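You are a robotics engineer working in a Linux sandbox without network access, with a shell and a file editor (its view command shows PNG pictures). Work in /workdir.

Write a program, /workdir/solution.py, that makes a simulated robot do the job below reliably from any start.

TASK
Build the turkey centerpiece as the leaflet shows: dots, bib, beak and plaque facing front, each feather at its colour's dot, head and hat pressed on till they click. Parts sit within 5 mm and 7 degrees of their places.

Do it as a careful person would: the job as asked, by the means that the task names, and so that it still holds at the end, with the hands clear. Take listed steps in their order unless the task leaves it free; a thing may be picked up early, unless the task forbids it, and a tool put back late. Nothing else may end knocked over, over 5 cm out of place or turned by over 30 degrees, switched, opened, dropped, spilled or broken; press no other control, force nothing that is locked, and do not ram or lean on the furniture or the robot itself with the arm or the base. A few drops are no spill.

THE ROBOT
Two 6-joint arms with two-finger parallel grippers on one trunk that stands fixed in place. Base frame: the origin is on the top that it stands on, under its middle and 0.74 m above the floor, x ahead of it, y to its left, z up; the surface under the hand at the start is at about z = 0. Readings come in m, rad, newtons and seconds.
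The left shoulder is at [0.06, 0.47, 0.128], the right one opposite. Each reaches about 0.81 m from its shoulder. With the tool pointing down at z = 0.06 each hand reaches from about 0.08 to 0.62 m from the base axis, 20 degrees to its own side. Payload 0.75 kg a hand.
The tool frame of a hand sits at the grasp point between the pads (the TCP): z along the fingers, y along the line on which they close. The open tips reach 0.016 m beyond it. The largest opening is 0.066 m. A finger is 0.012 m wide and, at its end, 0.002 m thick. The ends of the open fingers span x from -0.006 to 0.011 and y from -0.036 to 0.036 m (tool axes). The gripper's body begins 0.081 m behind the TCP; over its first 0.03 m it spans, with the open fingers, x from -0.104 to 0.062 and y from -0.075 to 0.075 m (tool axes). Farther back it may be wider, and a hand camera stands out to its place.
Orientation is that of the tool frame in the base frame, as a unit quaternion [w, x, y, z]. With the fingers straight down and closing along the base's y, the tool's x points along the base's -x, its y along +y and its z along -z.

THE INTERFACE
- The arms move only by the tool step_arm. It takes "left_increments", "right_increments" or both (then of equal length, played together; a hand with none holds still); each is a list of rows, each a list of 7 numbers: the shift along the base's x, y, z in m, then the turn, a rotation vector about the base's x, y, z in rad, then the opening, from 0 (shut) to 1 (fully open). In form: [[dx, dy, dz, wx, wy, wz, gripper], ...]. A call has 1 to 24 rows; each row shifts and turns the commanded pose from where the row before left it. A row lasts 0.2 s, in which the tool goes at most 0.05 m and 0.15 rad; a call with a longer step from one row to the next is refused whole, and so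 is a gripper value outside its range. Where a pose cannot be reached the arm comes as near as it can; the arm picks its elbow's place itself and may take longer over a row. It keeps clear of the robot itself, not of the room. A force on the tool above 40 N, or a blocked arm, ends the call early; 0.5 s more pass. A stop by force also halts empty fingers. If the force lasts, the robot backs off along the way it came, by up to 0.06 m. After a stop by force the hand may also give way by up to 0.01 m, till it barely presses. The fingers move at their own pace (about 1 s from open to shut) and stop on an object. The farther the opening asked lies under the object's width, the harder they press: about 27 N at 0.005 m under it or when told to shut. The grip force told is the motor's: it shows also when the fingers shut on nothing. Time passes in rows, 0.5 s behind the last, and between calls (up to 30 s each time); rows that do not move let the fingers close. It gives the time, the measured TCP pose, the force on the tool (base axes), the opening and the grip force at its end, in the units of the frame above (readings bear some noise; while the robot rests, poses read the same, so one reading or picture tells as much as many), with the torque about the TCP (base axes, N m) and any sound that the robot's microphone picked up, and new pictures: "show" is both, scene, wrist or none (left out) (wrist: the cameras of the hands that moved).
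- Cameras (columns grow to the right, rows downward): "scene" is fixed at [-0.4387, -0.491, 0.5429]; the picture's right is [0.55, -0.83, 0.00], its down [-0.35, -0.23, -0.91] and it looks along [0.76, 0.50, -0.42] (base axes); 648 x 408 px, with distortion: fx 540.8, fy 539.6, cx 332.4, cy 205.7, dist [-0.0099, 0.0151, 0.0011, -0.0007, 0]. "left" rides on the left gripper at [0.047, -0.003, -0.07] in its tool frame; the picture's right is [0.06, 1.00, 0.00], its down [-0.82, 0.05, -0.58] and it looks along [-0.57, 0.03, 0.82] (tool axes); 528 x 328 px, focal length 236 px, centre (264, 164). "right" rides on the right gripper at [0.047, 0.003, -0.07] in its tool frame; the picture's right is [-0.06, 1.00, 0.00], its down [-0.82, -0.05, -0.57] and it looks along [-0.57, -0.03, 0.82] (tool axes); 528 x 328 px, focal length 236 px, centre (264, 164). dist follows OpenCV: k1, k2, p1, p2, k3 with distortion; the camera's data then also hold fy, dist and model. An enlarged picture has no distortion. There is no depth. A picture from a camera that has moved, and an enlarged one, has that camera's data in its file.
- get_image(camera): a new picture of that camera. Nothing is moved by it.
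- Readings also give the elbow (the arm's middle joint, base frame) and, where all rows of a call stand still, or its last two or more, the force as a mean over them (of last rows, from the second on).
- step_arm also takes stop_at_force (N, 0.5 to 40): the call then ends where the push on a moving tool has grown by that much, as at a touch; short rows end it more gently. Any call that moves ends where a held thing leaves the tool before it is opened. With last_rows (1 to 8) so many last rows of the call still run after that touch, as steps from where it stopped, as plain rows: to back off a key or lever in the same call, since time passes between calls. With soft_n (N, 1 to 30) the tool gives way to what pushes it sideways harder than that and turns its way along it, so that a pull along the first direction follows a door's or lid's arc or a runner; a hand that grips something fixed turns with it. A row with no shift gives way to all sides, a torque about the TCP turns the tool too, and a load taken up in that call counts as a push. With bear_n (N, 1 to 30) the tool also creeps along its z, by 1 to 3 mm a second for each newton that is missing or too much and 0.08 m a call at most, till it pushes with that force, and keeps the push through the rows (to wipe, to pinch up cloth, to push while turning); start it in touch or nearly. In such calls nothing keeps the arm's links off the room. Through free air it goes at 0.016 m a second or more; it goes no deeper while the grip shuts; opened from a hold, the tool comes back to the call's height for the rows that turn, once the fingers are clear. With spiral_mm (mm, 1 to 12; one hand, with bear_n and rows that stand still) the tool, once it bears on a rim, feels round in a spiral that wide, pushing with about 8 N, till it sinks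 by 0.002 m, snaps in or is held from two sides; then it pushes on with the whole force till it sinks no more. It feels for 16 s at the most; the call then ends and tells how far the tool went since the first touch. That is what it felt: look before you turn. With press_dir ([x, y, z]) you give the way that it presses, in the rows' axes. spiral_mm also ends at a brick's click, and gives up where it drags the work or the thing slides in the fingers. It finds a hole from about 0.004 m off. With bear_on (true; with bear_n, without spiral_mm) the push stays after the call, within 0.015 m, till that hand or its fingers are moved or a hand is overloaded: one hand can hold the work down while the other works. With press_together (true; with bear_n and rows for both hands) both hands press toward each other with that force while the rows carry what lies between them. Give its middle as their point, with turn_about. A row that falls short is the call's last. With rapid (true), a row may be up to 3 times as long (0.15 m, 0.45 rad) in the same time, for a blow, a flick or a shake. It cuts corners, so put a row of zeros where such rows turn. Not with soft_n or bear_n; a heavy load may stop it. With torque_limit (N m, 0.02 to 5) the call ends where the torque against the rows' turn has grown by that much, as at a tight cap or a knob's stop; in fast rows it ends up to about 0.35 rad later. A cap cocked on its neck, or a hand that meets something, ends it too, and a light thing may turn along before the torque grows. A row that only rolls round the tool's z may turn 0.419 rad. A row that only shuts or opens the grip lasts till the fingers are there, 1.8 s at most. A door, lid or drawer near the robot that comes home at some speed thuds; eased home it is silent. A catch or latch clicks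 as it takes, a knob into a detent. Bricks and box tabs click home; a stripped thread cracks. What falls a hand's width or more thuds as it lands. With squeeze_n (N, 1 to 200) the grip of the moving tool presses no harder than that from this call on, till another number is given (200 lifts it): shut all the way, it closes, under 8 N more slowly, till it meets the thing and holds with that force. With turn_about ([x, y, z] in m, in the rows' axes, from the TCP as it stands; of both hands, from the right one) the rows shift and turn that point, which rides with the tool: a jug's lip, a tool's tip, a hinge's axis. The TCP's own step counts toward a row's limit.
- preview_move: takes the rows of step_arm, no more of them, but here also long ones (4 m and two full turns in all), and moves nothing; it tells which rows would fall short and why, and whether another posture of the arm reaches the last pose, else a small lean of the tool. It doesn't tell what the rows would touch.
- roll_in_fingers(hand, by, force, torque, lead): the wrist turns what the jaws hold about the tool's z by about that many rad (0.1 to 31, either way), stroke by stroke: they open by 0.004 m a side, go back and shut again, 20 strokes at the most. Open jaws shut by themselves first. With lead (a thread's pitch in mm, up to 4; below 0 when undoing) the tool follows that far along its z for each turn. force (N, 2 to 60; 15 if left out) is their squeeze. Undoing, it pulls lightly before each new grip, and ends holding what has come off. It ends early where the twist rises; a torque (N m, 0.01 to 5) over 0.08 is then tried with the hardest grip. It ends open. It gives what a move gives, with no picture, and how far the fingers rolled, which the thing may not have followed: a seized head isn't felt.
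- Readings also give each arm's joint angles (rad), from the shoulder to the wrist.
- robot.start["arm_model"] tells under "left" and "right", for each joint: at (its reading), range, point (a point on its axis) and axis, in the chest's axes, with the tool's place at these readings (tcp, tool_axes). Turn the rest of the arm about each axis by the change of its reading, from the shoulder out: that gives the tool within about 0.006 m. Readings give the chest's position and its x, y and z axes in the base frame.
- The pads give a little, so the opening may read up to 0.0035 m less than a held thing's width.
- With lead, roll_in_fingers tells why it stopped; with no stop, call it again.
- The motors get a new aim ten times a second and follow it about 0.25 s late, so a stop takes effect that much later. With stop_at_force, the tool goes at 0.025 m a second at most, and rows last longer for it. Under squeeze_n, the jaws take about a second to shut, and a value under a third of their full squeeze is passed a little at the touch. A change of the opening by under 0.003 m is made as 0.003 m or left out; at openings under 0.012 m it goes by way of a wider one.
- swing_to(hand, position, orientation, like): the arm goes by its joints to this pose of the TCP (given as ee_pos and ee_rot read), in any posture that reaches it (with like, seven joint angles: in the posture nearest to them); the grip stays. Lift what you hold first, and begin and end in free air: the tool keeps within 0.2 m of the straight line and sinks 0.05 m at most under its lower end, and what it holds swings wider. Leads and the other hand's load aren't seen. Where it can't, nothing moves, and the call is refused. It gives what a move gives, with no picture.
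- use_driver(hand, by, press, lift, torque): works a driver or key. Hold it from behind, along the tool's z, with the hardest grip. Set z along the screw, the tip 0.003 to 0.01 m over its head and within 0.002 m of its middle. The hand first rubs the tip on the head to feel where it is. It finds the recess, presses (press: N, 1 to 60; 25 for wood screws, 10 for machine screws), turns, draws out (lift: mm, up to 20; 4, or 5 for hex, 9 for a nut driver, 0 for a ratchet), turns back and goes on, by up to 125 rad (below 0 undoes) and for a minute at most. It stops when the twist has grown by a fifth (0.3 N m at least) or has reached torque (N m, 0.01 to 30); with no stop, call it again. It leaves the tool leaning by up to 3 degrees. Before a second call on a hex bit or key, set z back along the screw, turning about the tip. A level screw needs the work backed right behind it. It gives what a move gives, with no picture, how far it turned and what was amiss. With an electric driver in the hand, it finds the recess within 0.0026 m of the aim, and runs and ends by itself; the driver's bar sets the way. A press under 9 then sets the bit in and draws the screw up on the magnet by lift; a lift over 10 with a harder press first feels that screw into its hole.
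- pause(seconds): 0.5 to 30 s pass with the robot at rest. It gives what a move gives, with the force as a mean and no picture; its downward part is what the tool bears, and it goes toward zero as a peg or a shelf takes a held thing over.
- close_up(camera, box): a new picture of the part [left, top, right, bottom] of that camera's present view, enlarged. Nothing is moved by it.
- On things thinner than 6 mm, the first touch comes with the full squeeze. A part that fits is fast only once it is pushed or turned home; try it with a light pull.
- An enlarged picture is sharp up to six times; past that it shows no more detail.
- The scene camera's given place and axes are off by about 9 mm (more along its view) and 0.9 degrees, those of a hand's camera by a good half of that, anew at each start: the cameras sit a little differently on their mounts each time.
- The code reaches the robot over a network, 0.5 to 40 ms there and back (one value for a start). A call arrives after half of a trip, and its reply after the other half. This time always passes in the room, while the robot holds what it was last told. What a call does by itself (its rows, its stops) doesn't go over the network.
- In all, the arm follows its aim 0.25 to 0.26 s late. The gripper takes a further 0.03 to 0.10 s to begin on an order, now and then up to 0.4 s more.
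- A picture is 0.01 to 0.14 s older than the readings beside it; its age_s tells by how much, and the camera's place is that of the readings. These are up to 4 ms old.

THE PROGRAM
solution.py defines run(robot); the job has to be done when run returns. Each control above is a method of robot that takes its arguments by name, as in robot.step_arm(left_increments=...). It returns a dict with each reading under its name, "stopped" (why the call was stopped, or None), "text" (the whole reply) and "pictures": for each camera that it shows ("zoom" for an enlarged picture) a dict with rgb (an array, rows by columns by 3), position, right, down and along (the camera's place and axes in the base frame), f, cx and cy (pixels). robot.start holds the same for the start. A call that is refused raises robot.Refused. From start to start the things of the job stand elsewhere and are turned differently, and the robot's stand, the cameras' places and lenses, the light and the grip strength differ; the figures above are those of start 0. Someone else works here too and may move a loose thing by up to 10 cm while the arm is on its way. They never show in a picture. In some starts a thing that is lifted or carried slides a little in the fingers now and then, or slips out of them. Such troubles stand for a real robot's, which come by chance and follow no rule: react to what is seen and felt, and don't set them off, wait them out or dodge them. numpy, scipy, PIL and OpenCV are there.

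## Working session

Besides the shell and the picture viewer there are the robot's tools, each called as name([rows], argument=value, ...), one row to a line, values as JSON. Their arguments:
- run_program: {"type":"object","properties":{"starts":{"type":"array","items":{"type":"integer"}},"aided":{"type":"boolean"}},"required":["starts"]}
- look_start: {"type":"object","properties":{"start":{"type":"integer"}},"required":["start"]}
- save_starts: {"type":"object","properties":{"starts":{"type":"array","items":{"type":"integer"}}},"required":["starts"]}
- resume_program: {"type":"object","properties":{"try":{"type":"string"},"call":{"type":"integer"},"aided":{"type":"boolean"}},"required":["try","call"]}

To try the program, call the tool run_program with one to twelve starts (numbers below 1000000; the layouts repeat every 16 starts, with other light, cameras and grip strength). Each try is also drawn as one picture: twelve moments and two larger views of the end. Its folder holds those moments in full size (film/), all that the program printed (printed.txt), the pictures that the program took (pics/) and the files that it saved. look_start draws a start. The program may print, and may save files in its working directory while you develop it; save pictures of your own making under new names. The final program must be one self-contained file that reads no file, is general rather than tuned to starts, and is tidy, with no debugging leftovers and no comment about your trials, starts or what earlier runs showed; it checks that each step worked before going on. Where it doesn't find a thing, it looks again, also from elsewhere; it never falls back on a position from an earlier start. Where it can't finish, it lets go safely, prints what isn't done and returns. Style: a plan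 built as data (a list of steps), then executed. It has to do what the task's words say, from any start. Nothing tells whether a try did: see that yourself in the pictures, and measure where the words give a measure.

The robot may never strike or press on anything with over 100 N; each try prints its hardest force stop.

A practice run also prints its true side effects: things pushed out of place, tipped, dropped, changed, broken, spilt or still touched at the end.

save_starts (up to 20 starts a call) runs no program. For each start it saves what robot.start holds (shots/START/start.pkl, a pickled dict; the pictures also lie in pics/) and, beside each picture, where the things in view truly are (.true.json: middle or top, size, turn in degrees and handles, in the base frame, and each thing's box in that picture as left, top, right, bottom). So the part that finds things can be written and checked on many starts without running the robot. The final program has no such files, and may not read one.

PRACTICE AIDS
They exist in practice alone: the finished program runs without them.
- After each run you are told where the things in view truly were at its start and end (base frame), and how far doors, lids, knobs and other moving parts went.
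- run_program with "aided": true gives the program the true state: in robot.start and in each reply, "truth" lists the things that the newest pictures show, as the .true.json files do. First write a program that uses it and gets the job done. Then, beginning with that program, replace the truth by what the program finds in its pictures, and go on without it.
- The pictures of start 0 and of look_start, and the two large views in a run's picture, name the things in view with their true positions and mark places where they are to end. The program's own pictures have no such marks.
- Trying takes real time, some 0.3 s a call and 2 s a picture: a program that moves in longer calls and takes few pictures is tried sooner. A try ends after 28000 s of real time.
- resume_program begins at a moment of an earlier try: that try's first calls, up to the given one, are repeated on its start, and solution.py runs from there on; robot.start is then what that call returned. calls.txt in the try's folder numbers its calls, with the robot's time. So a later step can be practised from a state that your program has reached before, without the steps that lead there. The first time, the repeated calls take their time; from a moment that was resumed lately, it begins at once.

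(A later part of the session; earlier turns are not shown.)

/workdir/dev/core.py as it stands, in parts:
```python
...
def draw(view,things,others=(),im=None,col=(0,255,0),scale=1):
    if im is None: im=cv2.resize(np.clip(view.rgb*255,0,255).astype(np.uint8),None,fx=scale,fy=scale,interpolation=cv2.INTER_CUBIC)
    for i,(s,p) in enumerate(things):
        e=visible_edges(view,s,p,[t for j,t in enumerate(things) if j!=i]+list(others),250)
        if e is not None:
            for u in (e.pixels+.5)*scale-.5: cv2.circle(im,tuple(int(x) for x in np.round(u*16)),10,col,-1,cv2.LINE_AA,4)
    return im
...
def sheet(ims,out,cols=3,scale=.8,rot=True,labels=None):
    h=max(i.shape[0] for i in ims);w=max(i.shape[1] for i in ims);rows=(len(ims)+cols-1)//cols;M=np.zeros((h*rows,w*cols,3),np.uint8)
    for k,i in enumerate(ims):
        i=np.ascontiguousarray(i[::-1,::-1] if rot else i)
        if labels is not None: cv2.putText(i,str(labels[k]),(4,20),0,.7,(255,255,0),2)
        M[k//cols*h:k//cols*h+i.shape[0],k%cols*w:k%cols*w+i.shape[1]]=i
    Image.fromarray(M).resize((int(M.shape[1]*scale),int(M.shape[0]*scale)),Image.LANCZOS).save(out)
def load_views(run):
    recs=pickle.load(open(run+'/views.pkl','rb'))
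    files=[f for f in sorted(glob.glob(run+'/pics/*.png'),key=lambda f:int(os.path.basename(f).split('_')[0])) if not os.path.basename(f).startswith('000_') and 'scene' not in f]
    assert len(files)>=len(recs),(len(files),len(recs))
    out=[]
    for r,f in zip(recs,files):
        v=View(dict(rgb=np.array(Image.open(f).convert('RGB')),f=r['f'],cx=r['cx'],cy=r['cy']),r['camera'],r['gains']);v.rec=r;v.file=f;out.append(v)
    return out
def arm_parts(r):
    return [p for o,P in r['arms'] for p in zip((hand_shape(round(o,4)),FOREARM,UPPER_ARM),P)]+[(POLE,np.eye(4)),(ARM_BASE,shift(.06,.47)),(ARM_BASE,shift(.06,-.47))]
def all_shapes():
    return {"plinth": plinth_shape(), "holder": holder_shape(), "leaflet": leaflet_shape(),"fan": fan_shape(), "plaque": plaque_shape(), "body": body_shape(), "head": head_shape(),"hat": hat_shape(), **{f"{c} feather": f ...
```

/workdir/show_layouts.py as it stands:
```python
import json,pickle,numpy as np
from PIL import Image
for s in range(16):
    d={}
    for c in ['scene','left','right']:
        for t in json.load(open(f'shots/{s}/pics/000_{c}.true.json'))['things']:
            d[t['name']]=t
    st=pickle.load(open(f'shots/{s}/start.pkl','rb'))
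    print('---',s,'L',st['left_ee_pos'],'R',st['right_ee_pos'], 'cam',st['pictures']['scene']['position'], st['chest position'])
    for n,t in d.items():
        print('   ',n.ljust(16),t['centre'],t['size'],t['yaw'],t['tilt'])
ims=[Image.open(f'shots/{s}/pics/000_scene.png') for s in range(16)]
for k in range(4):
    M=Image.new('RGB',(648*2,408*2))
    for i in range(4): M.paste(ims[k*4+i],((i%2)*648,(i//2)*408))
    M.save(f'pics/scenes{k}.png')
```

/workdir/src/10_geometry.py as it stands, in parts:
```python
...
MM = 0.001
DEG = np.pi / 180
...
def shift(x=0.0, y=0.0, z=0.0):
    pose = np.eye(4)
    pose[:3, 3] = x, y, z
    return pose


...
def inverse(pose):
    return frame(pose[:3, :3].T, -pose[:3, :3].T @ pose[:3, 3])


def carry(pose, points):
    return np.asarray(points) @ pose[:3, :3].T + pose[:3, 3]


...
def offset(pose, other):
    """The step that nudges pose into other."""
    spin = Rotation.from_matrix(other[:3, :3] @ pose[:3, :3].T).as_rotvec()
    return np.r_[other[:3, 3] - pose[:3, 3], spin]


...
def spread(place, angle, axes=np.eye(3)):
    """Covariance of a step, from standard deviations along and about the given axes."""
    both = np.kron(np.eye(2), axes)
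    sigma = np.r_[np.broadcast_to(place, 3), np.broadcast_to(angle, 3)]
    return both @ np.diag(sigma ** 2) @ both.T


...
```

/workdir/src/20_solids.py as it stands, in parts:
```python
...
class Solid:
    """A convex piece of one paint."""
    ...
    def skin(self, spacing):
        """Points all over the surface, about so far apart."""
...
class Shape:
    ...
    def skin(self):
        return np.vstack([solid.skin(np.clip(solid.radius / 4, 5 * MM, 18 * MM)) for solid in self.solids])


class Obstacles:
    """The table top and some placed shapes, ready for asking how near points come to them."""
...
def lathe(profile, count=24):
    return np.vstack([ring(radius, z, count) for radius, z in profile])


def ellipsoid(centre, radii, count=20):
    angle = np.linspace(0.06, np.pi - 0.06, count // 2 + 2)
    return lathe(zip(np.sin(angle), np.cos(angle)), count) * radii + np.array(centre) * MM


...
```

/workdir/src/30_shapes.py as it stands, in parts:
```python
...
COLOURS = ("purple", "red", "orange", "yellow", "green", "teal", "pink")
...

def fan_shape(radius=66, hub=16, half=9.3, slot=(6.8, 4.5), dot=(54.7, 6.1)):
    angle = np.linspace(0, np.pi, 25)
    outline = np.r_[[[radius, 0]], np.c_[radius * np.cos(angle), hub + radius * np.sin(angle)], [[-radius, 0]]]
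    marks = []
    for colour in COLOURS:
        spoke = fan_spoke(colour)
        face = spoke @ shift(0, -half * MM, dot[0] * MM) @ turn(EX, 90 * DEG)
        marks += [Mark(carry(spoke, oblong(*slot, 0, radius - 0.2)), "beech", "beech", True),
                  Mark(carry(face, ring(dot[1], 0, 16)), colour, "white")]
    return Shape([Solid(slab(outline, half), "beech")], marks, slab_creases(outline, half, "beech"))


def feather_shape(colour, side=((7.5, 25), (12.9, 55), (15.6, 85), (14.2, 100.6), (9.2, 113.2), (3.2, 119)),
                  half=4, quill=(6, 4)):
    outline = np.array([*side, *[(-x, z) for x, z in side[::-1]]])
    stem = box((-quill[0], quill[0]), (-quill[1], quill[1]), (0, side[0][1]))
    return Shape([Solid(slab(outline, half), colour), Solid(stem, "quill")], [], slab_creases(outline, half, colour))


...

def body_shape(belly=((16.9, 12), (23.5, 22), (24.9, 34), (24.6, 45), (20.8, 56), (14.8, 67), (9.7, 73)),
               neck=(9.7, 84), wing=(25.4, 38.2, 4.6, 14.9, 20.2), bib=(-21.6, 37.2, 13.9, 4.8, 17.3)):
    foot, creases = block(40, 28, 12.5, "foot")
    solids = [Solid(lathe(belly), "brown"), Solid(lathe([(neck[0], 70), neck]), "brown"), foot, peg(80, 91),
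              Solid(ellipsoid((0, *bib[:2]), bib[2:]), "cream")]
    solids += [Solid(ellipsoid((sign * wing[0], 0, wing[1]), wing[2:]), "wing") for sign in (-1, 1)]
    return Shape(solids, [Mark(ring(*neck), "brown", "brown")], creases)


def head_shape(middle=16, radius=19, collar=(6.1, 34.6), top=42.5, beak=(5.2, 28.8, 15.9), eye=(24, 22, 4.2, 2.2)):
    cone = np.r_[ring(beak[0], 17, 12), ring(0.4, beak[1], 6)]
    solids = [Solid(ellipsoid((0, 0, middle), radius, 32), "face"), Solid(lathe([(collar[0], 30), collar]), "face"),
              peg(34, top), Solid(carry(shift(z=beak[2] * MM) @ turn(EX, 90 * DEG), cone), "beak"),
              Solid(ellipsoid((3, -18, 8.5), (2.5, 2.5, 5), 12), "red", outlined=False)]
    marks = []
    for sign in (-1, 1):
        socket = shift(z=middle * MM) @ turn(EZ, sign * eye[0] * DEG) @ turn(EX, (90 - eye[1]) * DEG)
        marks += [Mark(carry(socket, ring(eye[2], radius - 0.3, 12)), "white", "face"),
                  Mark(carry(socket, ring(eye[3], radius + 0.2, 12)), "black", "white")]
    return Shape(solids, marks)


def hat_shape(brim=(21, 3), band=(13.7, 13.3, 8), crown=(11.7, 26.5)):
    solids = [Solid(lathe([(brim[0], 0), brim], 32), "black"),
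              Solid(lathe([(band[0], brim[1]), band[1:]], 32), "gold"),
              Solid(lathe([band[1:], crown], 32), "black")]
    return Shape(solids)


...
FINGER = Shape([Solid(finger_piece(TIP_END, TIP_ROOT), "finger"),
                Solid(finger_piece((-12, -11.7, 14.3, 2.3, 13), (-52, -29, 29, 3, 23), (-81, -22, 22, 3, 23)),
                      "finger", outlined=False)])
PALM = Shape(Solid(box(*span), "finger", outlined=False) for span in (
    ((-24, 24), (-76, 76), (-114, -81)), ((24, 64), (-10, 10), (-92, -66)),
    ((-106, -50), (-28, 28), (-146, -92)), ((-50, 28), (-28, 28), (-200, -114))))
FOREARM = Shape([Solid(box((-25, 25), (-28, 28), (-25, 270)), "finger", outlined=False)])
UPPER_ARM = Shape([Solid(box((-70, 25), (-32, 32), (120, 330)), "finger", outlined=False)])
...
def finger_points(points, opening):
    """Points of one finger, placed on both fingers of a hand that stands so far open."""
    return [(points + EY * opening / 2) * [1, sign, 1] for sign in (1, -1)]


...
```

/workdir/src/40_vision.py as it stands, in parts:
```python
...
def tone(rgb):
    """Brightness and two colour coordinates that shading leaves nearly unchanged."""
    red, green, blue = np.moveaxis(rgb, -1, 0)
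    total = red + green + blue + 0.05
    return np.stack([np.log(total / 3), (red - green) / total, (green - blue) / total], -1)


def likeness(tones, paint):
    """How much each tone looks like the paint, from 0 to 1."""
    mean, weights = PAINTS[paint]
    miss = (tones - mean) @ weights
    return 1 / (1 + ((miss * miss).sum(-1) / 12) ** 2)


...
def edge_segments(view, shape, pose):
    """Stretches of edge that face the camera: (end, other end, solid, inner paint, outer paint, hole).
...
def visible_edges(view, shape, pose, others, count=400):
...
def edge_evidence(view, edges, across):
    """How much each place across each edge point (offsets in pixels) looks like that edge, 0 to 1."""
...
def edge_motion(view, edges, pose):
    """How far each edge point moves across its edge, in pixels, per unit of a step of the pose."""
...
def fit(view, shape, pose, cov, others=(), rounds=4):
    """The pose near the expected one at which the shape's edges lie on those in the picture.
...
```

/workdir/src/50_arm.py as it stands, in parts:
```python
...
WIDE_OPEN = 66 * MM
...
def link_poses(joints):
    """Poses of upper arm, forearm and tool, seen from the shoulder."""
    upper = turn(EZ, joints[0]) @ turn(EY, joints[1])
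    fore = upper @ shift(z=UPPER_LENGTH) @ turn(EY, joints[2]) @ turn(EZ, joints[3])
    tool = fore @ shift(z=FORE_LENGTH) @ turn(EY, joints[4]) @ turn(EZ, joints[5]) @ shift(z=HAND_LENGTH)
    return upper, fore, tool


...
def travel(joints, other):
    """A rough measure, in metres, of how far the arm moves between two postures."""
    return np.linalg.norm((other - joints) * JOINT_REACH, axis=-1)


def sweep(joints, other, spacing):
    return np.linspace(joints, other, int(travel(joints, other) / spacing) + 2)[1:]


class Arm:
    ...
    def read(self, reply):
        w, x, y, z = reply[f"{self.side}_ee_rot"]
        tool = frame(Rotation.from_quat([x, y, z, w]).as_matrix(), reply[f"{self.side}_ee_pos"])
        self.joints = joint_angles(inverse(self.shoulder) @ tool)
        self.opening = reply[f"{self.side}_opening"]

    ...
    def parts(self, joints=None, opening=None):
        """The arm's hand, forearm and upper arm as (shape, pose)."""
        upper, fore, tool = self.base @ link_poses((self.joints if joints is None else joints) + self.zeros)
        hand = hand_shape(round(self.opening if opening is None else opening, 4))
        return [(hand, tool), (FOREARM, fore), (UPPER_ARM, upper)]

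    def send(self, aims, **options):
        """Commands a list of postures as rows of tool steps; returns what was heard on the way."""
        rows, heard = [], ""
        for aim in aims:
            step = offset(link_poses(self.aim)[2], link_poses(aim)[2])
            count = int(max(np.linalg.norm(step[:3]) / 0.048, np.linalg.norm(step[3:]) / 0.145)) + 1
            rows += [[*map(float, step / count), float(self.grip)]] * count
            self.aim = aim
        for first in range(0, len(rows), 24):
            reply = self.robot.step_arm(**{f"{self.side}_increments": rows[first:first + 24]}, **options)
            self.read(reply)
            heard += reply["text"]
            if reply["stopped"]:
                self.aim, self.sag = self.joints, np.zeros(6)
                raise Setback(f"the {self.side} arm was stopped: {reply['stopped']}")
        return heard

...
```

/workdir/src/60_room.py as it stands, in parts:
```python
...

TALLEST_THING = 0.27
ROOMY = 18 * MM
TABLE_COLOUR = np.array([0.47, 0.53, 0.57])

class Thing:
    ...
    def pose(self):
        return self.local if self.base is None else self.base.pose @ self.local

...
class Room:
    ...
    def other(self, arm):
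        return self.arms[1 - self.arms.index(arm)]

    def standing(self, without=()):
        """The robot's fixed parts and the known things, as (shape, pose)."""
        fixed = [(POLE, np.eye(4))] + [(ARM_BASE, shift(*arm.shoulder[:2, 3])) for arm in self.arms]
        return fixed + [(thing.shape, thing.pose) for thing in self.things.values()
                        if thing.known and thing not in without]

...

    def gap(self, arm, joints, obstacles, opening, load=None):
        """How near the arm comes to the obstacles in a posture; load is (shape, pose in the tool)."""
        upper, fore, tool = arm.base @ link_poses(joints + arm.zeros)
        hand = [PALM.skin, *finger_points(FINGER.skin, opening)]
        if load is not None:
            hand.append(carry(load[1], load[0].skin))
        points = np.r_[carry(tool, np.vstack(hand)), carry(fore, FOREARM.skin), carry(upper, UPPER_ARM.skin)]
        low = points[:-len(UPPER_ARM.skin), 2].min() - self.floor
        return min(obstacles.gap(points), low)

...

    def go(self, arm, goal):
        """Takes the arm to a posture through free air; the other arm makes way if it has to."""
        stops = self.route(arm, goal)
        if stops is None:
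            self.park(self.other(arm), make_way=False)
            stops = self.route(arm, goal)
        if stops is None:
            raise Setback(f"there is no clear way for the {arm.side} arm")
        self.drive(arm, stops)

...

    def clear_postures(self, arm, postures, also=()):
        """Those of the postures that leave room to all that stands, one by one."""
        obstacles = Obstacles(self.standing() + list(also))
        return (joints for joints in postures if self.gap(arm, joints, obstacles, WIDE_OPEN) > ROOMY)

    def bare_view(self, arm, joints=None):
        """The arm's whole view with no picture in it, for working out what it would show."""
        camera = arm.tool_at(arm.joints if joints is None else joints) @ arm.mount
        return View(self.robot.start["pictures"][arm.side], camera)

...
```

View /workdir/pics/a.png

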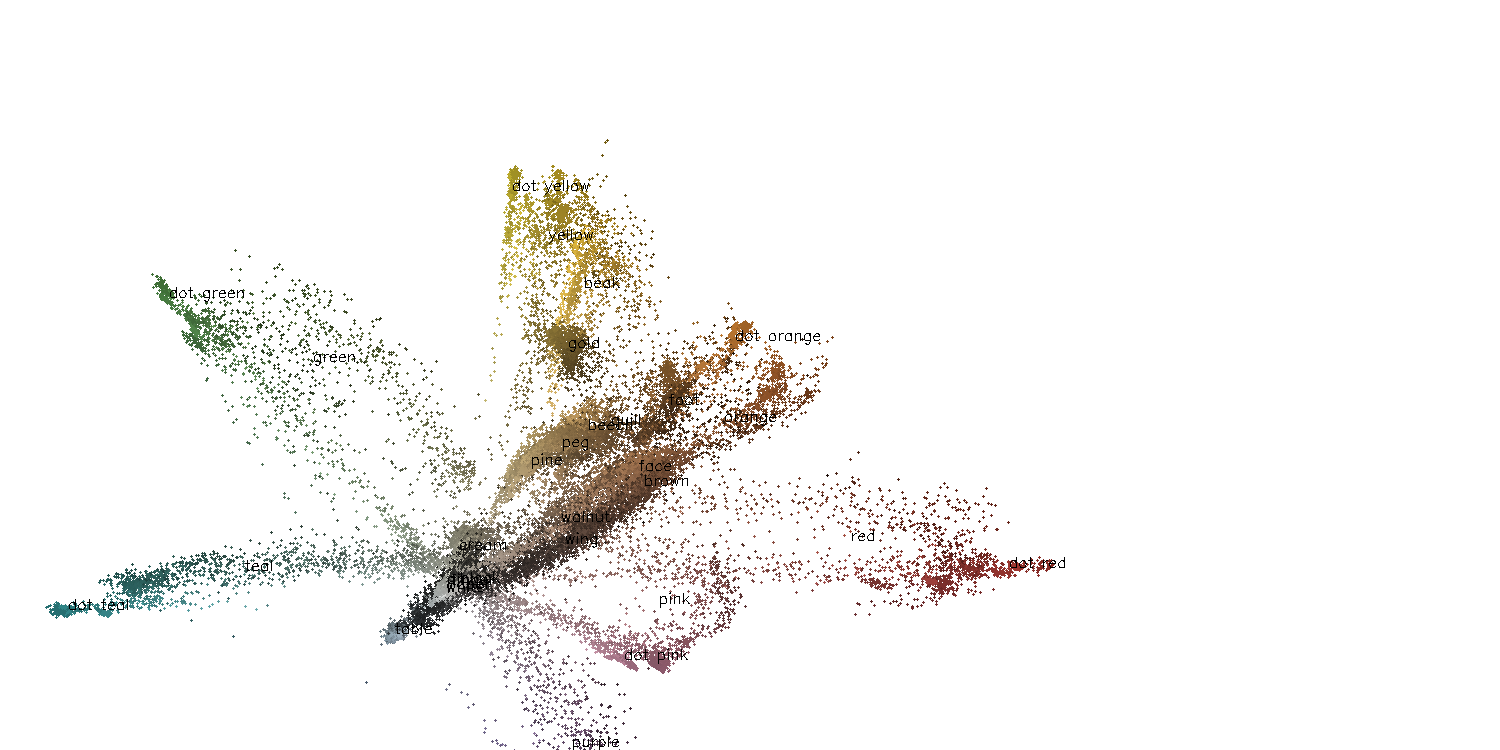

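```bash
cd /workdir; cat > src/42_paints.py <<'EOF'


def paint_model(rgb):
    """A paint's usual tone, and weights for a miss from it: shade, gloss and tinted light change it most."""
    mean = tone(np.array(rgb) / 255)
    colour = mean * [0, 1, 1]
    depth = np.linalg.norm(colour)
    ways = np.array([[0.32, 0, 0], 0.17 * colour, np.array([0, 1, 1]) * (0.005 + 0.04 * depth)])
    return mean, np.linalg.cholesky(np.linalg.inv(ways.T @ ways + np.eye(3) * (0.005 + 0.04 * depth) ** 2))


PAINTS = {name: paint_model(rgb) for name, rgb in {
    "table": (108, 122, 131), "walnut": (86, 66, 51), "beech": (120, 93, 58), "pine": (129, 110, 78),
    "brown": (86, 59, 43), "face": (107, 74, 51), "wing": (53, 42, 36), "foot": (78, 53, 29),
    "peg": (114, 94, 62), "quill": (88, 66, 41), "beak": (150, 121, 45), "gold": (91, 74, 35),
    "cream": (126, 123, 109), "white": (141, 141, 138), "paper": (138, 138, 134), "black": (46, 45, 43),
    "finger": (35, 35, 34), "purple": (76, 56, 88), "red": (108, 44, 37), "orange": (122, 75, 38),
    "yellow": (130, 113, 33), "green": (59, 91, 49), "teal": (45, 90, 88), "pink": (125, 83, 89)}.items()}
EOF
python3 - <<'EOF'
exec(open('dev/core.py').read())
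D=pickle.load(open('dev/paintdata.pkl','rb'))
for k,c in sorted(D.items()):
    t=tone(c);L={p:likeness(t,p).mean() for p in PAINTS}
    print('%-11s'%k,' '.join('%s %.2f'%(p,l) for p,l in sorted(L.items(),key=lambda x:-x[1])[:5]), '| table %.2f'%L['table'])
EOF
python3 dev/label.py | tail -18
```

```text
any         table 0.52 cream 0.51 paper 0.43 white 0.39 pine 0.31 | table 0.52
beak        beak 0.94 gold 0.85 yellow 0.71 peg 0.20 beech 0.16 | table 0.00
beech       beech 0.92 quill 0.89 peg 0.82 pine 0.70 foot 0.70 | table 0.00
black       black 0.88 finger 0.85 paper 0.45 white 0.43 cream 0.38 | table 0.21
brown       brown 0.97 face 0.95 walnut 0.85 orange 0.79 foot 0.69 | table 0.00
cream       cream 0.94 paper 0.52 pine 0.51 white 0.45 peg 0.42 | table 0.15
dot green   green 0.99 yellow 0.01 teal 0.01 beak 0.00 red 0.00 | table 0.00
dot orange  orange 0.88 foot 0.85 quill 0.52 beech 0.35 face 0.33 | table 0.00
dot pink    pink 0.93 red 0.30 purple 0.27 orange 0.04 brown 0.04 | table 0.00
dot purple  purple 0.86 red 0.03 pink 0.02 green 0.01 yellow 0.01 | table 0.00
dot red     red 0.97 pink 0.04 orange 0.01 brown 0.01 face 0.00 | table 0.00
dot teal    teal 0.93 green 0.04 red 0.02 yellow 0.01 beak 0.01 | table 0.00
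dot yellow  yellow 0.98 beak 0.38 gold 0.10 green 0.03 peg 0.01 | table 0.00
face        face 0.95 brown 0.90 walnut 0.86 orange 0.84 foot 0.76 | table 0.01
finger      finger 0.73 black 0.73 paper 0.29 cream 0.27 white 0.27 | table 0.24
foot        foot 0.95 orange 0.81 quill 0.80 face 0.59 beech 0.54 | table 0.00
gold        gold 0.99 beak 0.87 yellow 0.62 peg 0.42 beech 0.28 | table 0.00
green       green 0.71 yellow 0.15 beak 0.10 gold 0.09 teal 0.05 | table 0.01
orange      orange 0.84 face 0.71 brown 0.60 foot 0.57 walnut 0.40 | table 0.01
paper       paper 0.64 white 0.64 cream 0.51 table 0.35 walnut 0.34 | table 0.35
peg         beech 0.93 peg 0.91 pine 0.84 quill 0.83 foot 0.61 | table 0.01
pine        pine 0.97 peg 0.95 beech 0.85 quill 0.66 gold 0.63 | table 0.01
pink        pink 0.69 red 0.49 brown 0.23 face 0.20 walnut 0.17 | table 0.01
purple      purple 0.72 pink 0.18 red 0.12 wing 0.07 brown 0.07 | table 0.03
quill       quill 0.96 foot 0.90 beech 0.90 peg 0.70 orange 0.59 | table 0.00
red         red 0.74 brown 0.23 face 0.21 orange 0.17 walnut 0.17 | table 0.00
table       table 0.95 white 0.18 paper 0.18 teal 0.18 cream 0.13 | table 0.95
teal        teal 0.72 green 0.17 cream 0.13 yellow 0.08 beak 0.07 | table 0.04
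walnut      walnut 0.84 face 0.71 brown 0.69 wing 0.67 quill 0.62 | table 0.03
white       paper 0.99 white 0.99 cream 0.67 table 0.52 black 0.45 | table 0.52
wing        wing 0.92 walnut 0.75 brown 0.72 face 0.61 foot 0.47 | table 0.03
yellow      yellow 0.90 beak 0.82 gold 0.53 peg 0.06 beech 0.04 | table 0.00
128_zoom.png plaque 0.99 head 0.87
130_zoom.png hat 0.77
111_zoom.png plinth 0.76 purple 0.78 red fe 0.87 orange 0.89 yellow 0.90 green  0.71 teal f 0.87 pink f 0.72 body 0.71 plaque 0.94 holder 0.95
113_zoom.png plinth 0.50 purple 0.89 red fe 0.90 orange 0.82 yellow 0.82 green  0.87 teal f 0.85 pink f 0.81 plaque 0.86 holder 0.96
115_zoom.png purple 0.79 teal f 0.77
118_zoom.png fan 0.90
121_zoom.png plaque 0.98
123_zoom.png body 0.76
126_zoom.png head 0.82
128_zoom.png hat 0.68
113_zoom.png plinth 0.83 purple 0.83 red fe 0.71 orange 0.88 yellow 0.78 green  0.66 teal f 0.89 pink f 0.71 body 0.79 holder 0.98
116_zoom.png plinth 0.71 purple 0.61 red fe 0.73 orange 0.94 yellow 0.70 green  0.94 teal f 0.75 pink f 0.69 holder 0.97
118_zoom.png 
120_zoom.png fan 0.82 head 0.95
123_zoom.png plaque 0.92
125_zoom.png plinth 0.84 fan 0.98 body 0.80
128_zoom.png fan 0.95 head 0.90
131_zoom.png hat 0.71
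```

```bash
cd /workdir; cat > dev/over.py <<'EOF'
exec(open('dev/core.py').read())
S=all_shapes();L=pickle.load(open('dev/labels.pkl','rb'));ims=[]
want=sys.argv[1].split(',');mx=int(sys.argv[2])
for w in want:
  k=0
  for run in sorted(glob.glob('runs/010_start*')):
    for v in load_views(run):
        if v.rec['why']=='close' and v.rec['fits'][0][0]==w and k<mx:
            P,res=L[v.file];k+=1
            if w not in res: continue
            cov=spread(1*MM,.3*DEG);f=fit(v,S[w],res[w][0],cov,arm_parts(v.rec))
            ims.append(draw(v,[(S[w],f.pose)],arm_parts(v.rec)))
sheet(ims,'pics/a.png',cols=3,scale=1)
EOF
python3 dev/over.py body,head,hat 4
```

```text
(no output)
```

View /workdir/pics/a.png

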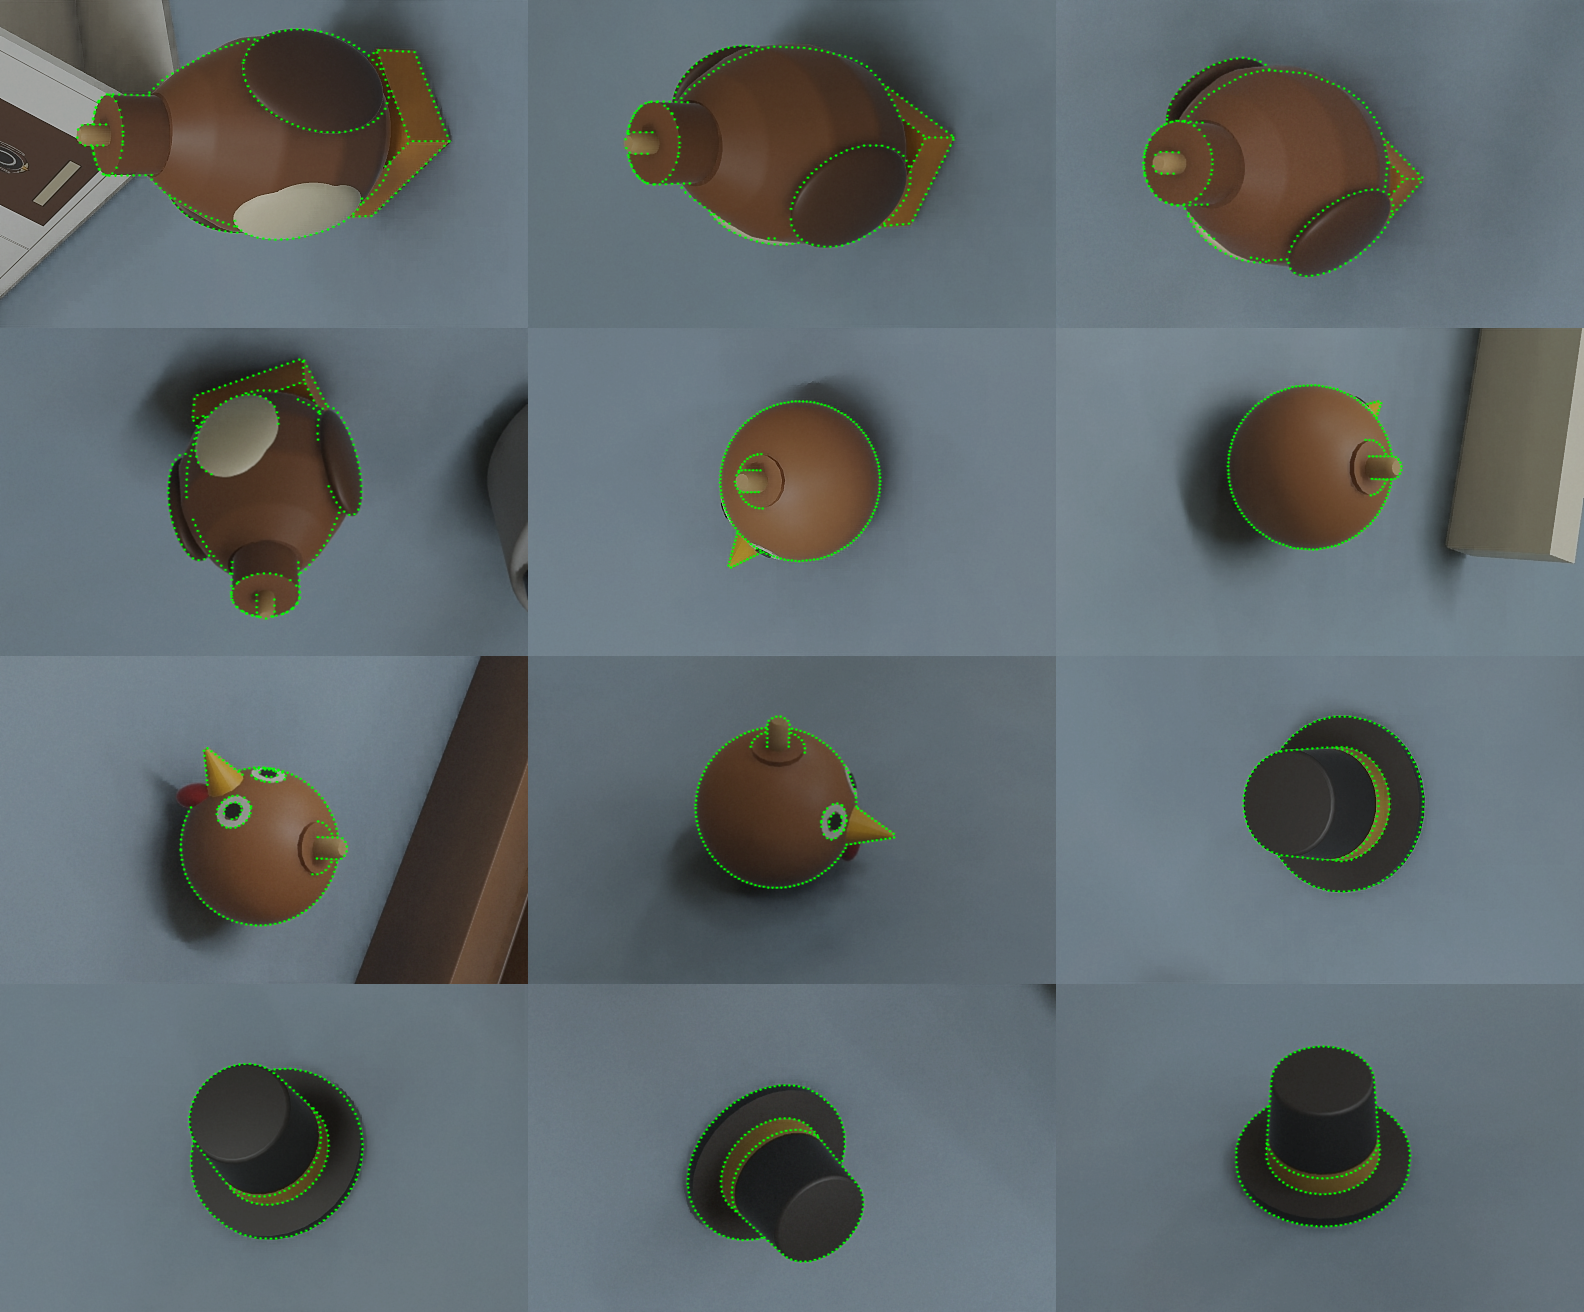

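```bash
cd /workdir; python3 - <<'EOF'
import re
s=open('src/30_shapes.py').read()
s=s.replace('''    solids = [Solid(ellipsoid((0, 0, middle), radius, 32), "face"), Solid''','''    angle = np.linspace(np.arccos(middle / radius), np.pi - 0.1, 16)
    ball = lathe(zip(radius * np.sin(angle), middle - radius * np.cos(angle)), 32)
    solids = [Solid(ball, "face"), Solid''')
open('src/30_shapes.py','w').write(s)
EOF
cat > dev/shapefit.py <<'EOF'
# fits the keyword dimensions of a shape builder to pictures
exec(open('/workdir/dev/core.py').read())
import inspect
from scipy.spatial import cKDTree
def allv(S): return np.vstack([S.points]+[m.points for m in S.marks]+[np.array(c[:2]) for c in S.creases])
def params(build):
    return {k:np.array(p.default,float) for k,p in inspect.signature(build).parameters.items() if p.default is not p.empty}
def tup(a): return a.item() if a.ndim==0 else tuple(tup(x) for x in a)
def make(build,P,*a): return build(*a,**{k:tup(v) for k,v in P.items()})
def shapefit(build,obs,fixed=(),reach=(1.5,1,1,.7,.5,.5,.4),prior=2,minsup=.4):
    """obs: dict(view,pose,cov,others,arg); fixed: names or (name,flat index)"""
    P=params(build);P0={k:v.copy() for k,v in P.items()}
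    keys=[(k,i) for k,v in P.items() for i in range(v.size) if k not in fixed and (k,i) not in fixed]
    for R in reach:
        H=np.eye(len(keys))/prior**2;g=np.array([P0[k].flat[i]-P[k].flat[i] for k,i in keys])/prior**2;sup=[];rms=[];cache={}
        for o in obs:
            a=o.get('arg',())
            if a not in cache:
                S=make(build,P,*a);V=allv(S);dV=[]
                for k,i in keys:
                    Q={kk:vv.copy() for kk,vv in P.items()};Q[k].flat[i]+=.05;dV.append((allv(make(build,Q,*a))-V)/.05)
                cache[a]=S,cKDTree(V),np.array(dV)
            S,tree,dV=cache[a];v=o['view'];r=fit(v,S,o['pose'],o['cov'],o['others'],5);o['fit']=r;o['shape']=S;sup.append(r.support)
            if r.support<minsup: continue
            e=visible_edges(v,S,r.pose,o['others'],900);J=edge_motion(v,e,r.pose)
            scale=v.focal/np.linalg.norm(e.points-v.camera[:3,3],axis=1).mean();RR=max(3,R*MM*scale*1.5)
            ac=np.linspace(-RR,RR,61);ev=edge_evidence(v,e,ac)*np.exp(-.5*(ac/(RR/2))**2);w=ev.max(1);t=(ev**4*ac).sum(1)/((ev**4).sum(1)+1e-12)
            seg=edge_segments(v,S,r.pose);A=np.array([s[0] for s in seg]);B=np.array([s[1] for s in seg]);X=carry(inverse(r.pose),e.points)
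            u=np.clip(((X[:,None]-A)*(B-A)).sum(2)/((B-A)**2).sum(1).clip(1e-14),0,1);d=np.linalg.norm(A+u[...,None]*(B-A)-X[:,None],axis=2);j=d.argmin(1);u=u[np.arange(len(j)),j]
            ia,ib=tree.query(A[j])[1],tree.query(B[j])[1]
            dX=(dV[:,ia]*(1-u)[:,None]+dV[:,ib]*u[:,None])@r.pose[:3,:3].T;K=(dX*J[:,:3]).sum(2).T
            rms.append(np.sqrt((w*t*t).sum()/w.sum()));w=w*min(1,200/len(w))/np.hypot(.6,.1*MM*scale)**2;pri=np.linalg.inv(o['cov'])
            Hp=(J.T*w)@J+pri;Hk=(K.T*w)@J;gp=(J.T*w)@t-pri@offset(o['pose'],r.pose)
            H+=(K.T*w)@K-Hk@np.linalg.solve(Hp,Hk.T);g+=(K.T*w)@t-Hk@np.linalg.solve(Hp,gp)
        for (k,i),x in zip(keys,np.linalg.solve(H,g)): P[k].flat[i]+=x
    print(build.__name__,'support',np.array(sup)[:16],'rms %.2f'%np.mean(rms));sd={k:np.zeros(v.shape) for k,v in P.items()}
    for (k,i),s in zip(keys,np.sqrt(np.diag(np.linalg.inv(H)))): sd[k].flat[i]=s
    for k in P: print('  ',k,tup(P[k].round(2)),'sd',sd[k].ravel())
    return P
EOF
cat > dev/b5.py <<'EOF'
exec(open('dev/shapefit.py').read())
S=all_shapes();L=pickle.load(open('dev/labels.pkl','rb'));obs={}
for run in sorted(glob.glob('runs/010_start*')):
    for v in load_views(run):
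        if v.rec['why']!='close': continue
        P,res=L[v.file];w=v.rec['fits'][0][0]
        for n in ([w] if w!='holder' else [c+' feather' for c in COLOURS]):
            if n in res and res[n][1]>.5:
                f='feather' in n
                obs.setdefault('feather' if f else n,[]).append(dict(view=v,pose=P[n],cov=spread(np.array([2,2,.7])*MM,np.array([3,3,2])*DEG if f else np.array([.3,.3,1])*DEG),others=arm_parts(v.rec)+[(S[m],res[m][0]) for m in res if m!=n],arg=(n.split()[0],) if f else ()))
shapefit(hat_shape,obs['hat'],fixed=[('brim',0)])
shapefit(head_shape,obs['head'],fixed=['radius'])
shapefit(body_shape,obs['body'])
shapefit(fan_shape,obs['fan'],fixed=['radius'])
shapefit(feather_shape,obs['feather'][::2],fixed=[('side',11)])
EOF
time python3 dev/b5.py
```

```text
hat_shape support [0.96 0.91 0.91 0.91 0.93 0.92 0.91 0.91] rms 0.38
   brim (21.0, 0.57) sd [0.   0.06]
   band (13.8, 13.15, 6.81) sd [0.02 0.03 0.06]
   crown (11.76, 24.11) sd [0.03 0.06]
head_shape support [0.93 0.88 0.86 0.86 0.88 0.88 0.83 0.91] rms 0.41
   middle 17.19 sd [0.12]
   radius 19.0 sd [0.]
   collar (5.95, 36.92) sd [0.04 0.16]
   top 43.72 sd [0.14]
   beak (5.22, 28.76, 17.26) sd [0.05 0.07 0.14]
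   eye (23.98, 22.18, 4.23, 2.02) sd [0.1  0.12 0.02 0.03]
body_shape support [0.89 0.86 0.82 0.78 0.8  0.8  0.81 0.87] rms 0.56
   belly ((15.81, 12.63), (22.07, 18.64), (25.6, 34.88), (24.78, 47.41), (20.98, 55.24), (16.39, 63.84), (9.53, 72.87)) sd [1.38 1.25 0.13 0.22 0.07 0.49 0.07 0.25 0.66 1.29 0.32 0.51 1.22 1.59]
   neck (9.57, 83.68) sd [0.02 0.06]
   wing (25.45, 39.05, 4.32, 14.79, 19.36) sd [0.03 0.05 0.06 0.03 0.05]
   bib (-21.51, 37.23, 13.85, 4.84, 17.19) sd [0.13 0.07 0.07 0.2  0.11]
fan_shape support [0.75 0.73 0.83 0.82 0.8  0.84 0.9  0.83] rms 0.47
   radius 66.0 sd [0.]
   hub 15.82 sd [0.04]
   half 9.3 sd [0.01]
   slot (6.79, 4.47) sd [0.03 0.02]
   dot (54.47, 6.03) sd [0.08 0.05]
feather_shape support [0.94 0.91 0.95 0.97 0.96 0.75 0.85 0.69 0.91 0.83 0.68 0.65 0.85 0.92 0.87 0.97] rms 0.36
   side ((7.5, 24.01), (12.96, 53.83), (15.49, 83.83), (14.43, 100.38), (9.29, 113.2), (3.05, 119.0)) sd [0.06 0.23 0.1  0.69 0.04 0.47 0.07 0.23 0.1  0.15 0.1  0.  ]
   half 3.53 sd [0.01]
   quill (5.13, 5.16) sd [0.13 0.16]
real	0m34.485s
user	1m5.300s
sys	0m0.694s
```

```bash
cd /workdir; python3 - <<'EOF'
s=open('src/30_shapes.py').read()
s=s.replace("dot=(54.7, 6.1)","dot=(54.4, 6.05)")
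s=s.replace("side=((7.5, 25), (12.9, 55), (15.6, 85), (14.2, 100.6), (9.2, 113.2), (3.2, 119)),\n                  half=4, quill=(6, 4)","side=((7.5, 24), (13, 54), (15.5, 84), (14.4, 100.4), (9.3, 113.2), (3.1, 119)),\n                  half=3.55, quill=(6, 4)")
s=s.replace("belly=((16.9, 12), (23.5, 22), (24.9, 34), (24.6, 45), (20.8, 56), (14.8, 67), (9.7, 73)),\n               neck=(9.7, 84), wing=(25.4, 38.2, 4.6, 14.9, 20.2), bib=(-21.6, 37.2, 13.9, 4.8, 17.3)","belly=((16, 12.5), (22.1, 18.8), (25.6, 35), (24.8, 47.5), (21, 55.4), (16.4, 64), (9.6, 73)),\n               neck=(9.6, 83.8), wing=(25.4, 39.1, 4.35, 14.8, 19.4), bib=(-21.5, 37.3, 13.85, 4.8, 17.2)")
s=s.replace("collar=(6.1, 34.6), top=42.5, beak=(5.2, 28.8, 15.9), eye=(24, 22, 4.2, 2.2)","collar=(6, 35.7), top=42.5, beak=(5.2, 28.8, 16), eye=(24, 22.2, 4.2, 2)")
s=s.replace("brim=(21, 3), band=(13.7, 13.3, 8), crown=(11.7, 26.5)","brim=(21, 2.4), band=(13.8, 13.15, 9), crown=(11.75, 26.4)")
open('src/30_shapes.py','w').write(s)

s=open('src/60_room.py').read()
a=s.index("    def gap(self, arm");b=s.index("    def go(self")
s=s[:a]+'''    def obstacles(self, arm, without=()):
        return Obstacles(self.standing([arm.held, *without]) + self.other(arm).parts())

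    def route(self, arm, goal):
        """Postures to pass through on a clear way to the goal, or None. It keeps high where it can."""
        obstacles, ends = self.obstacles(arm), np.array([arm.joints, goal])

        def margins(joints):
            points = arm.skin(joints, arm.opening)
            return obstacles.gap(points), points[:, 2].min()

        def clear(joints):
            wanted = (end_margins + np.outer(travel(ends, joints), [0.15, 0.3])).min(0)
            return np.all(margins(joints) > np.minimum(wanted, [ROOMY, self.floor]) - [1.5 * MM, 10 * MM])

        end_margins = np.array([margins(joints) for joints in ends])
        for boldness in np.linspace(0, 1, 300 if end_margins[1, 0] > 0 else 0):
            detour = self.random.normal(size=(2, 6)) * [0.4, 0.4, 0.5, 0.4, 0.5, 0.3] - [0, 0.6, 0, 0, 0, 0]
            stops = [ends[0], *(ends + detour * np.sqrt(boldness)), goal]
            if min(map(leeway, stops)) > min(0, *map(leeway, ends)) - 0.01:
                path = np.vstack([sweep(a, b, 12 * MM) for a, b in zip(stops, stops[1:])])
                if all(map(clear, self.random.permutation(path))):
                    return stops
        return None

'''+s[b:]
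a=s.index("    def clear_postures");b=s.index("    def bare_view")
s=s[:a]+'''    def clear_postures(self, arm, postures, also=(), floor=None):
        """Those of the postures that leave room to all that stands, one by one."""
        obstacles = Obstacles(self.standing() + list(also))
        for joints in postures:
            points = arm.skin(joints, WIDE_OPEN)
            if points[:, 2].min() > (floor or self.floor) and obstacles.gap(points) > ROOMY:
                yield joints

'''+s[b:]
s=s.replace("TALLEST_THING = 0.27\n","TALLEST_THING = 0.27\nTALLEST_PART = 0.135\n")
open('src/60_room.py','w').write(s)

s=open('src/50_arm.py').read()
s=s.replace('''    def send(self, aims''','''    def skin(self, joints, opening):
        """Points all over the hand, what it holds, the forearm and the elbow."""
        upper, fore, tool = self.base @ link_poses(joints + self.zeros)
        hand = [PALM.skin, *finger_points(FINGER.skin, opening)]
        if self.held:
            hand.append(carry(self.held.local, self.held.shape.skin))
        return np.r_[carry(tool, np.vstack(hand)), carry(fore, FOREARM.skin), carry(upper, UPPER_ARM.skin)]

    def send(self, aims''')
open('src/50_arm.py','w').write(s)
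EOF
python3 - <<'EOF'
exec(open('/workdir/dev/core.py').read())
print(len(PALM.skin),len(FINGER.skin),len(FOREARM.skin),len(UPPER_ARM.skin))
for q2 in (0,.5,1,1.36):
    print(q2,(carry(shift(z=.128)@link_poses(np.array([0,q2,1,0,1,0]))[0],UPPER_ARM.skin))[:,2].min())
EOF
grep -n "name\|centre\|yaw" -c shots/0/pics/*true.json; python3 show_layouts.py 2>/dev/null | head -40
```

```text
458 164 224 224
0 0.248
0.5 0.22132426896173965
1 0.17179950208397937
1.36 0.1286620248460874
shots/0/pics/000_left.true.json:1
shots/0/pics/000_right.true.json:1
shots/0/pics/000_scene.true.json:1
--- 0 L [0.3206, 0.2689, 0.2493] R [0.3471, -0.054, 0.2169] cam [-0.4387 -0.491   0.5429] [-0.0, 0.0, 0.128]
    turkey plinth    [0.206, 0.073, 0.016] [0.21, 0.164, 0.032] 35.0 0
    tail fan         [0.428, -0.274, 0.041] [0.132, 0.019, 0.082] -85.0 0
    purple feather   [0.451, 0.388, 0.066] [0.032, 0.008, 0.119] -106.0 0
    red feather      [0.356, 0.384, 0.066] [0.032, 0.008, 0.119] -106.0 0
    orange feather   [0.391, 0.503, 0.066] [0.032, 0.008, 0.119] -106.0 0
    yellow feather   [0.434, 0.329, 0.066] [0.032, 0.008, 0.119] -106.0 0
    green feather    [0.339, 0.324, 0.066] [0.032, 0.008, 0.119] -106.0 0
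    teal feather     [0.469, 0.448, 0.066] [0.032, 0.008, 0.119] -106.0 0
    pink feather     [0.373, 0.443, 0.066] [0.032, 0.008, 0.119] -106.0 0
    turkey body      [0.488, -0.025, 0.045] [0.056, 0.05, 0.091] -89.0 0
    thanks plaque    [0.203, -0.305, 0.018] [0.12, 0.012, 0.036] 108.0 0
    turkey head      [0.321, -0.241, 0.021] [0.038, 0.048, 0.043] -143.0 0
    pilgrim hat      [0.455, -0.403, 0.014] [0.042, 0.042, 0.027] 169.0 0
    feather holder   [0.408, 0.401, 0.013] [0.236, 0.13, 0.026] -106.0 0
    turkey leaflet   [0.682, 0.276, 0.133] [0.42, 0.193, 0.265] -99.0 0
--- 1 L [0.4013, 0.3892, 0.2655] R [0.3956, -0.4683, 0.261] cam [ 0.0489 -0.9366  0.3702] [-0.0, -0.0, 0.1281]
    turkey plinth    [0.353, 0.12, 0.016] [0.21, 0.164, 0.032] -122.0 0
    tail fan         [0.411, -0.227, 0.041] [0.132, 0.019, 0.082] -81.0 0
    purple feather   [0.322, 0.404, 0.066] [0.032, 0.008, 0.119] -83.0 0
    red feather      [0.236, 0.362, 0.066] [0.032, 0.008, 0.119] -83.0 0
    orange feather   [0.217, 0.479, 0.066] [0.032, 0.008, 0.119] -83.0 9
    yellow feather   [0.329, 0.342, 0.066] [0.032, 0.008, 0.119] -83.0 0
    green feather    [0.243, 0.301, 0.066] [0.032, 0.008, 0.119] -83.0 0
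    teal feather     [0.315, 0.465, 0.066] [0.032, 0.008, 0.119] -83.0 0
    pink feather     [0.229, 0.424, 0.066] [0.032, 0.008, 0.119] -83.0 0
    turkey body      [0.468, -0.095, 0.045] [0.056, 0.05, 0.091] -152.0 0
    thanks plaque    [0.234, -0.115, 0.018] [0.12, 0.012, 0.036] -124.0 0
    turkey head      [0.325, -0.114, 0.021] [0.038, 0.048, 0.043] -76.0 0
    pilgrim hat      [0.308, -0.264, 0.014] [0.042, 0.042, 0.027] -33.0 0
    feather holder   [0.277, 0.398, 0.013] [0.236, 0.13, 0.026] -83.0 0
    turkey leaflet   [0.636, 0.509, 0.133] [0.42, 0.193, 0.265] -81.0 0
    yellow tempera bottle [0.735, -0.35, 0.071] [0.054, 0.054, 0.142] 0.0 0
--- 2 L [0.3435, 0.0776, 0.217] R [0.3351, -0.2493, 0.2588] cam [0.1465 0.8271 0.4951] [-0.0001, 0.0, 0.128]
    turkey plinth    [0.262, -0.075, 0.016] [0.21, 0.164, 0.032] 177.0 0
    tail fan         [0.376, -0.269, 0.041] [0.132, 0.019, 0.082] -85.0 0
    purple feather   [0.371, 0.201, 0.066] [0.032, 0.008, 0.119] -118.0 0
    red feather      [0.277, 0.216, 0.066] [0.032, 0.008, 0.119] -118.0 0
    orange feather   [0.336, 0.325, 0.066] [0.032, 0.008, 0.119] -118.0 0
    yellow feather   [0.341, 0.146, 0.066] [0.032, 0.008, 0.119] -118.0 0
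```

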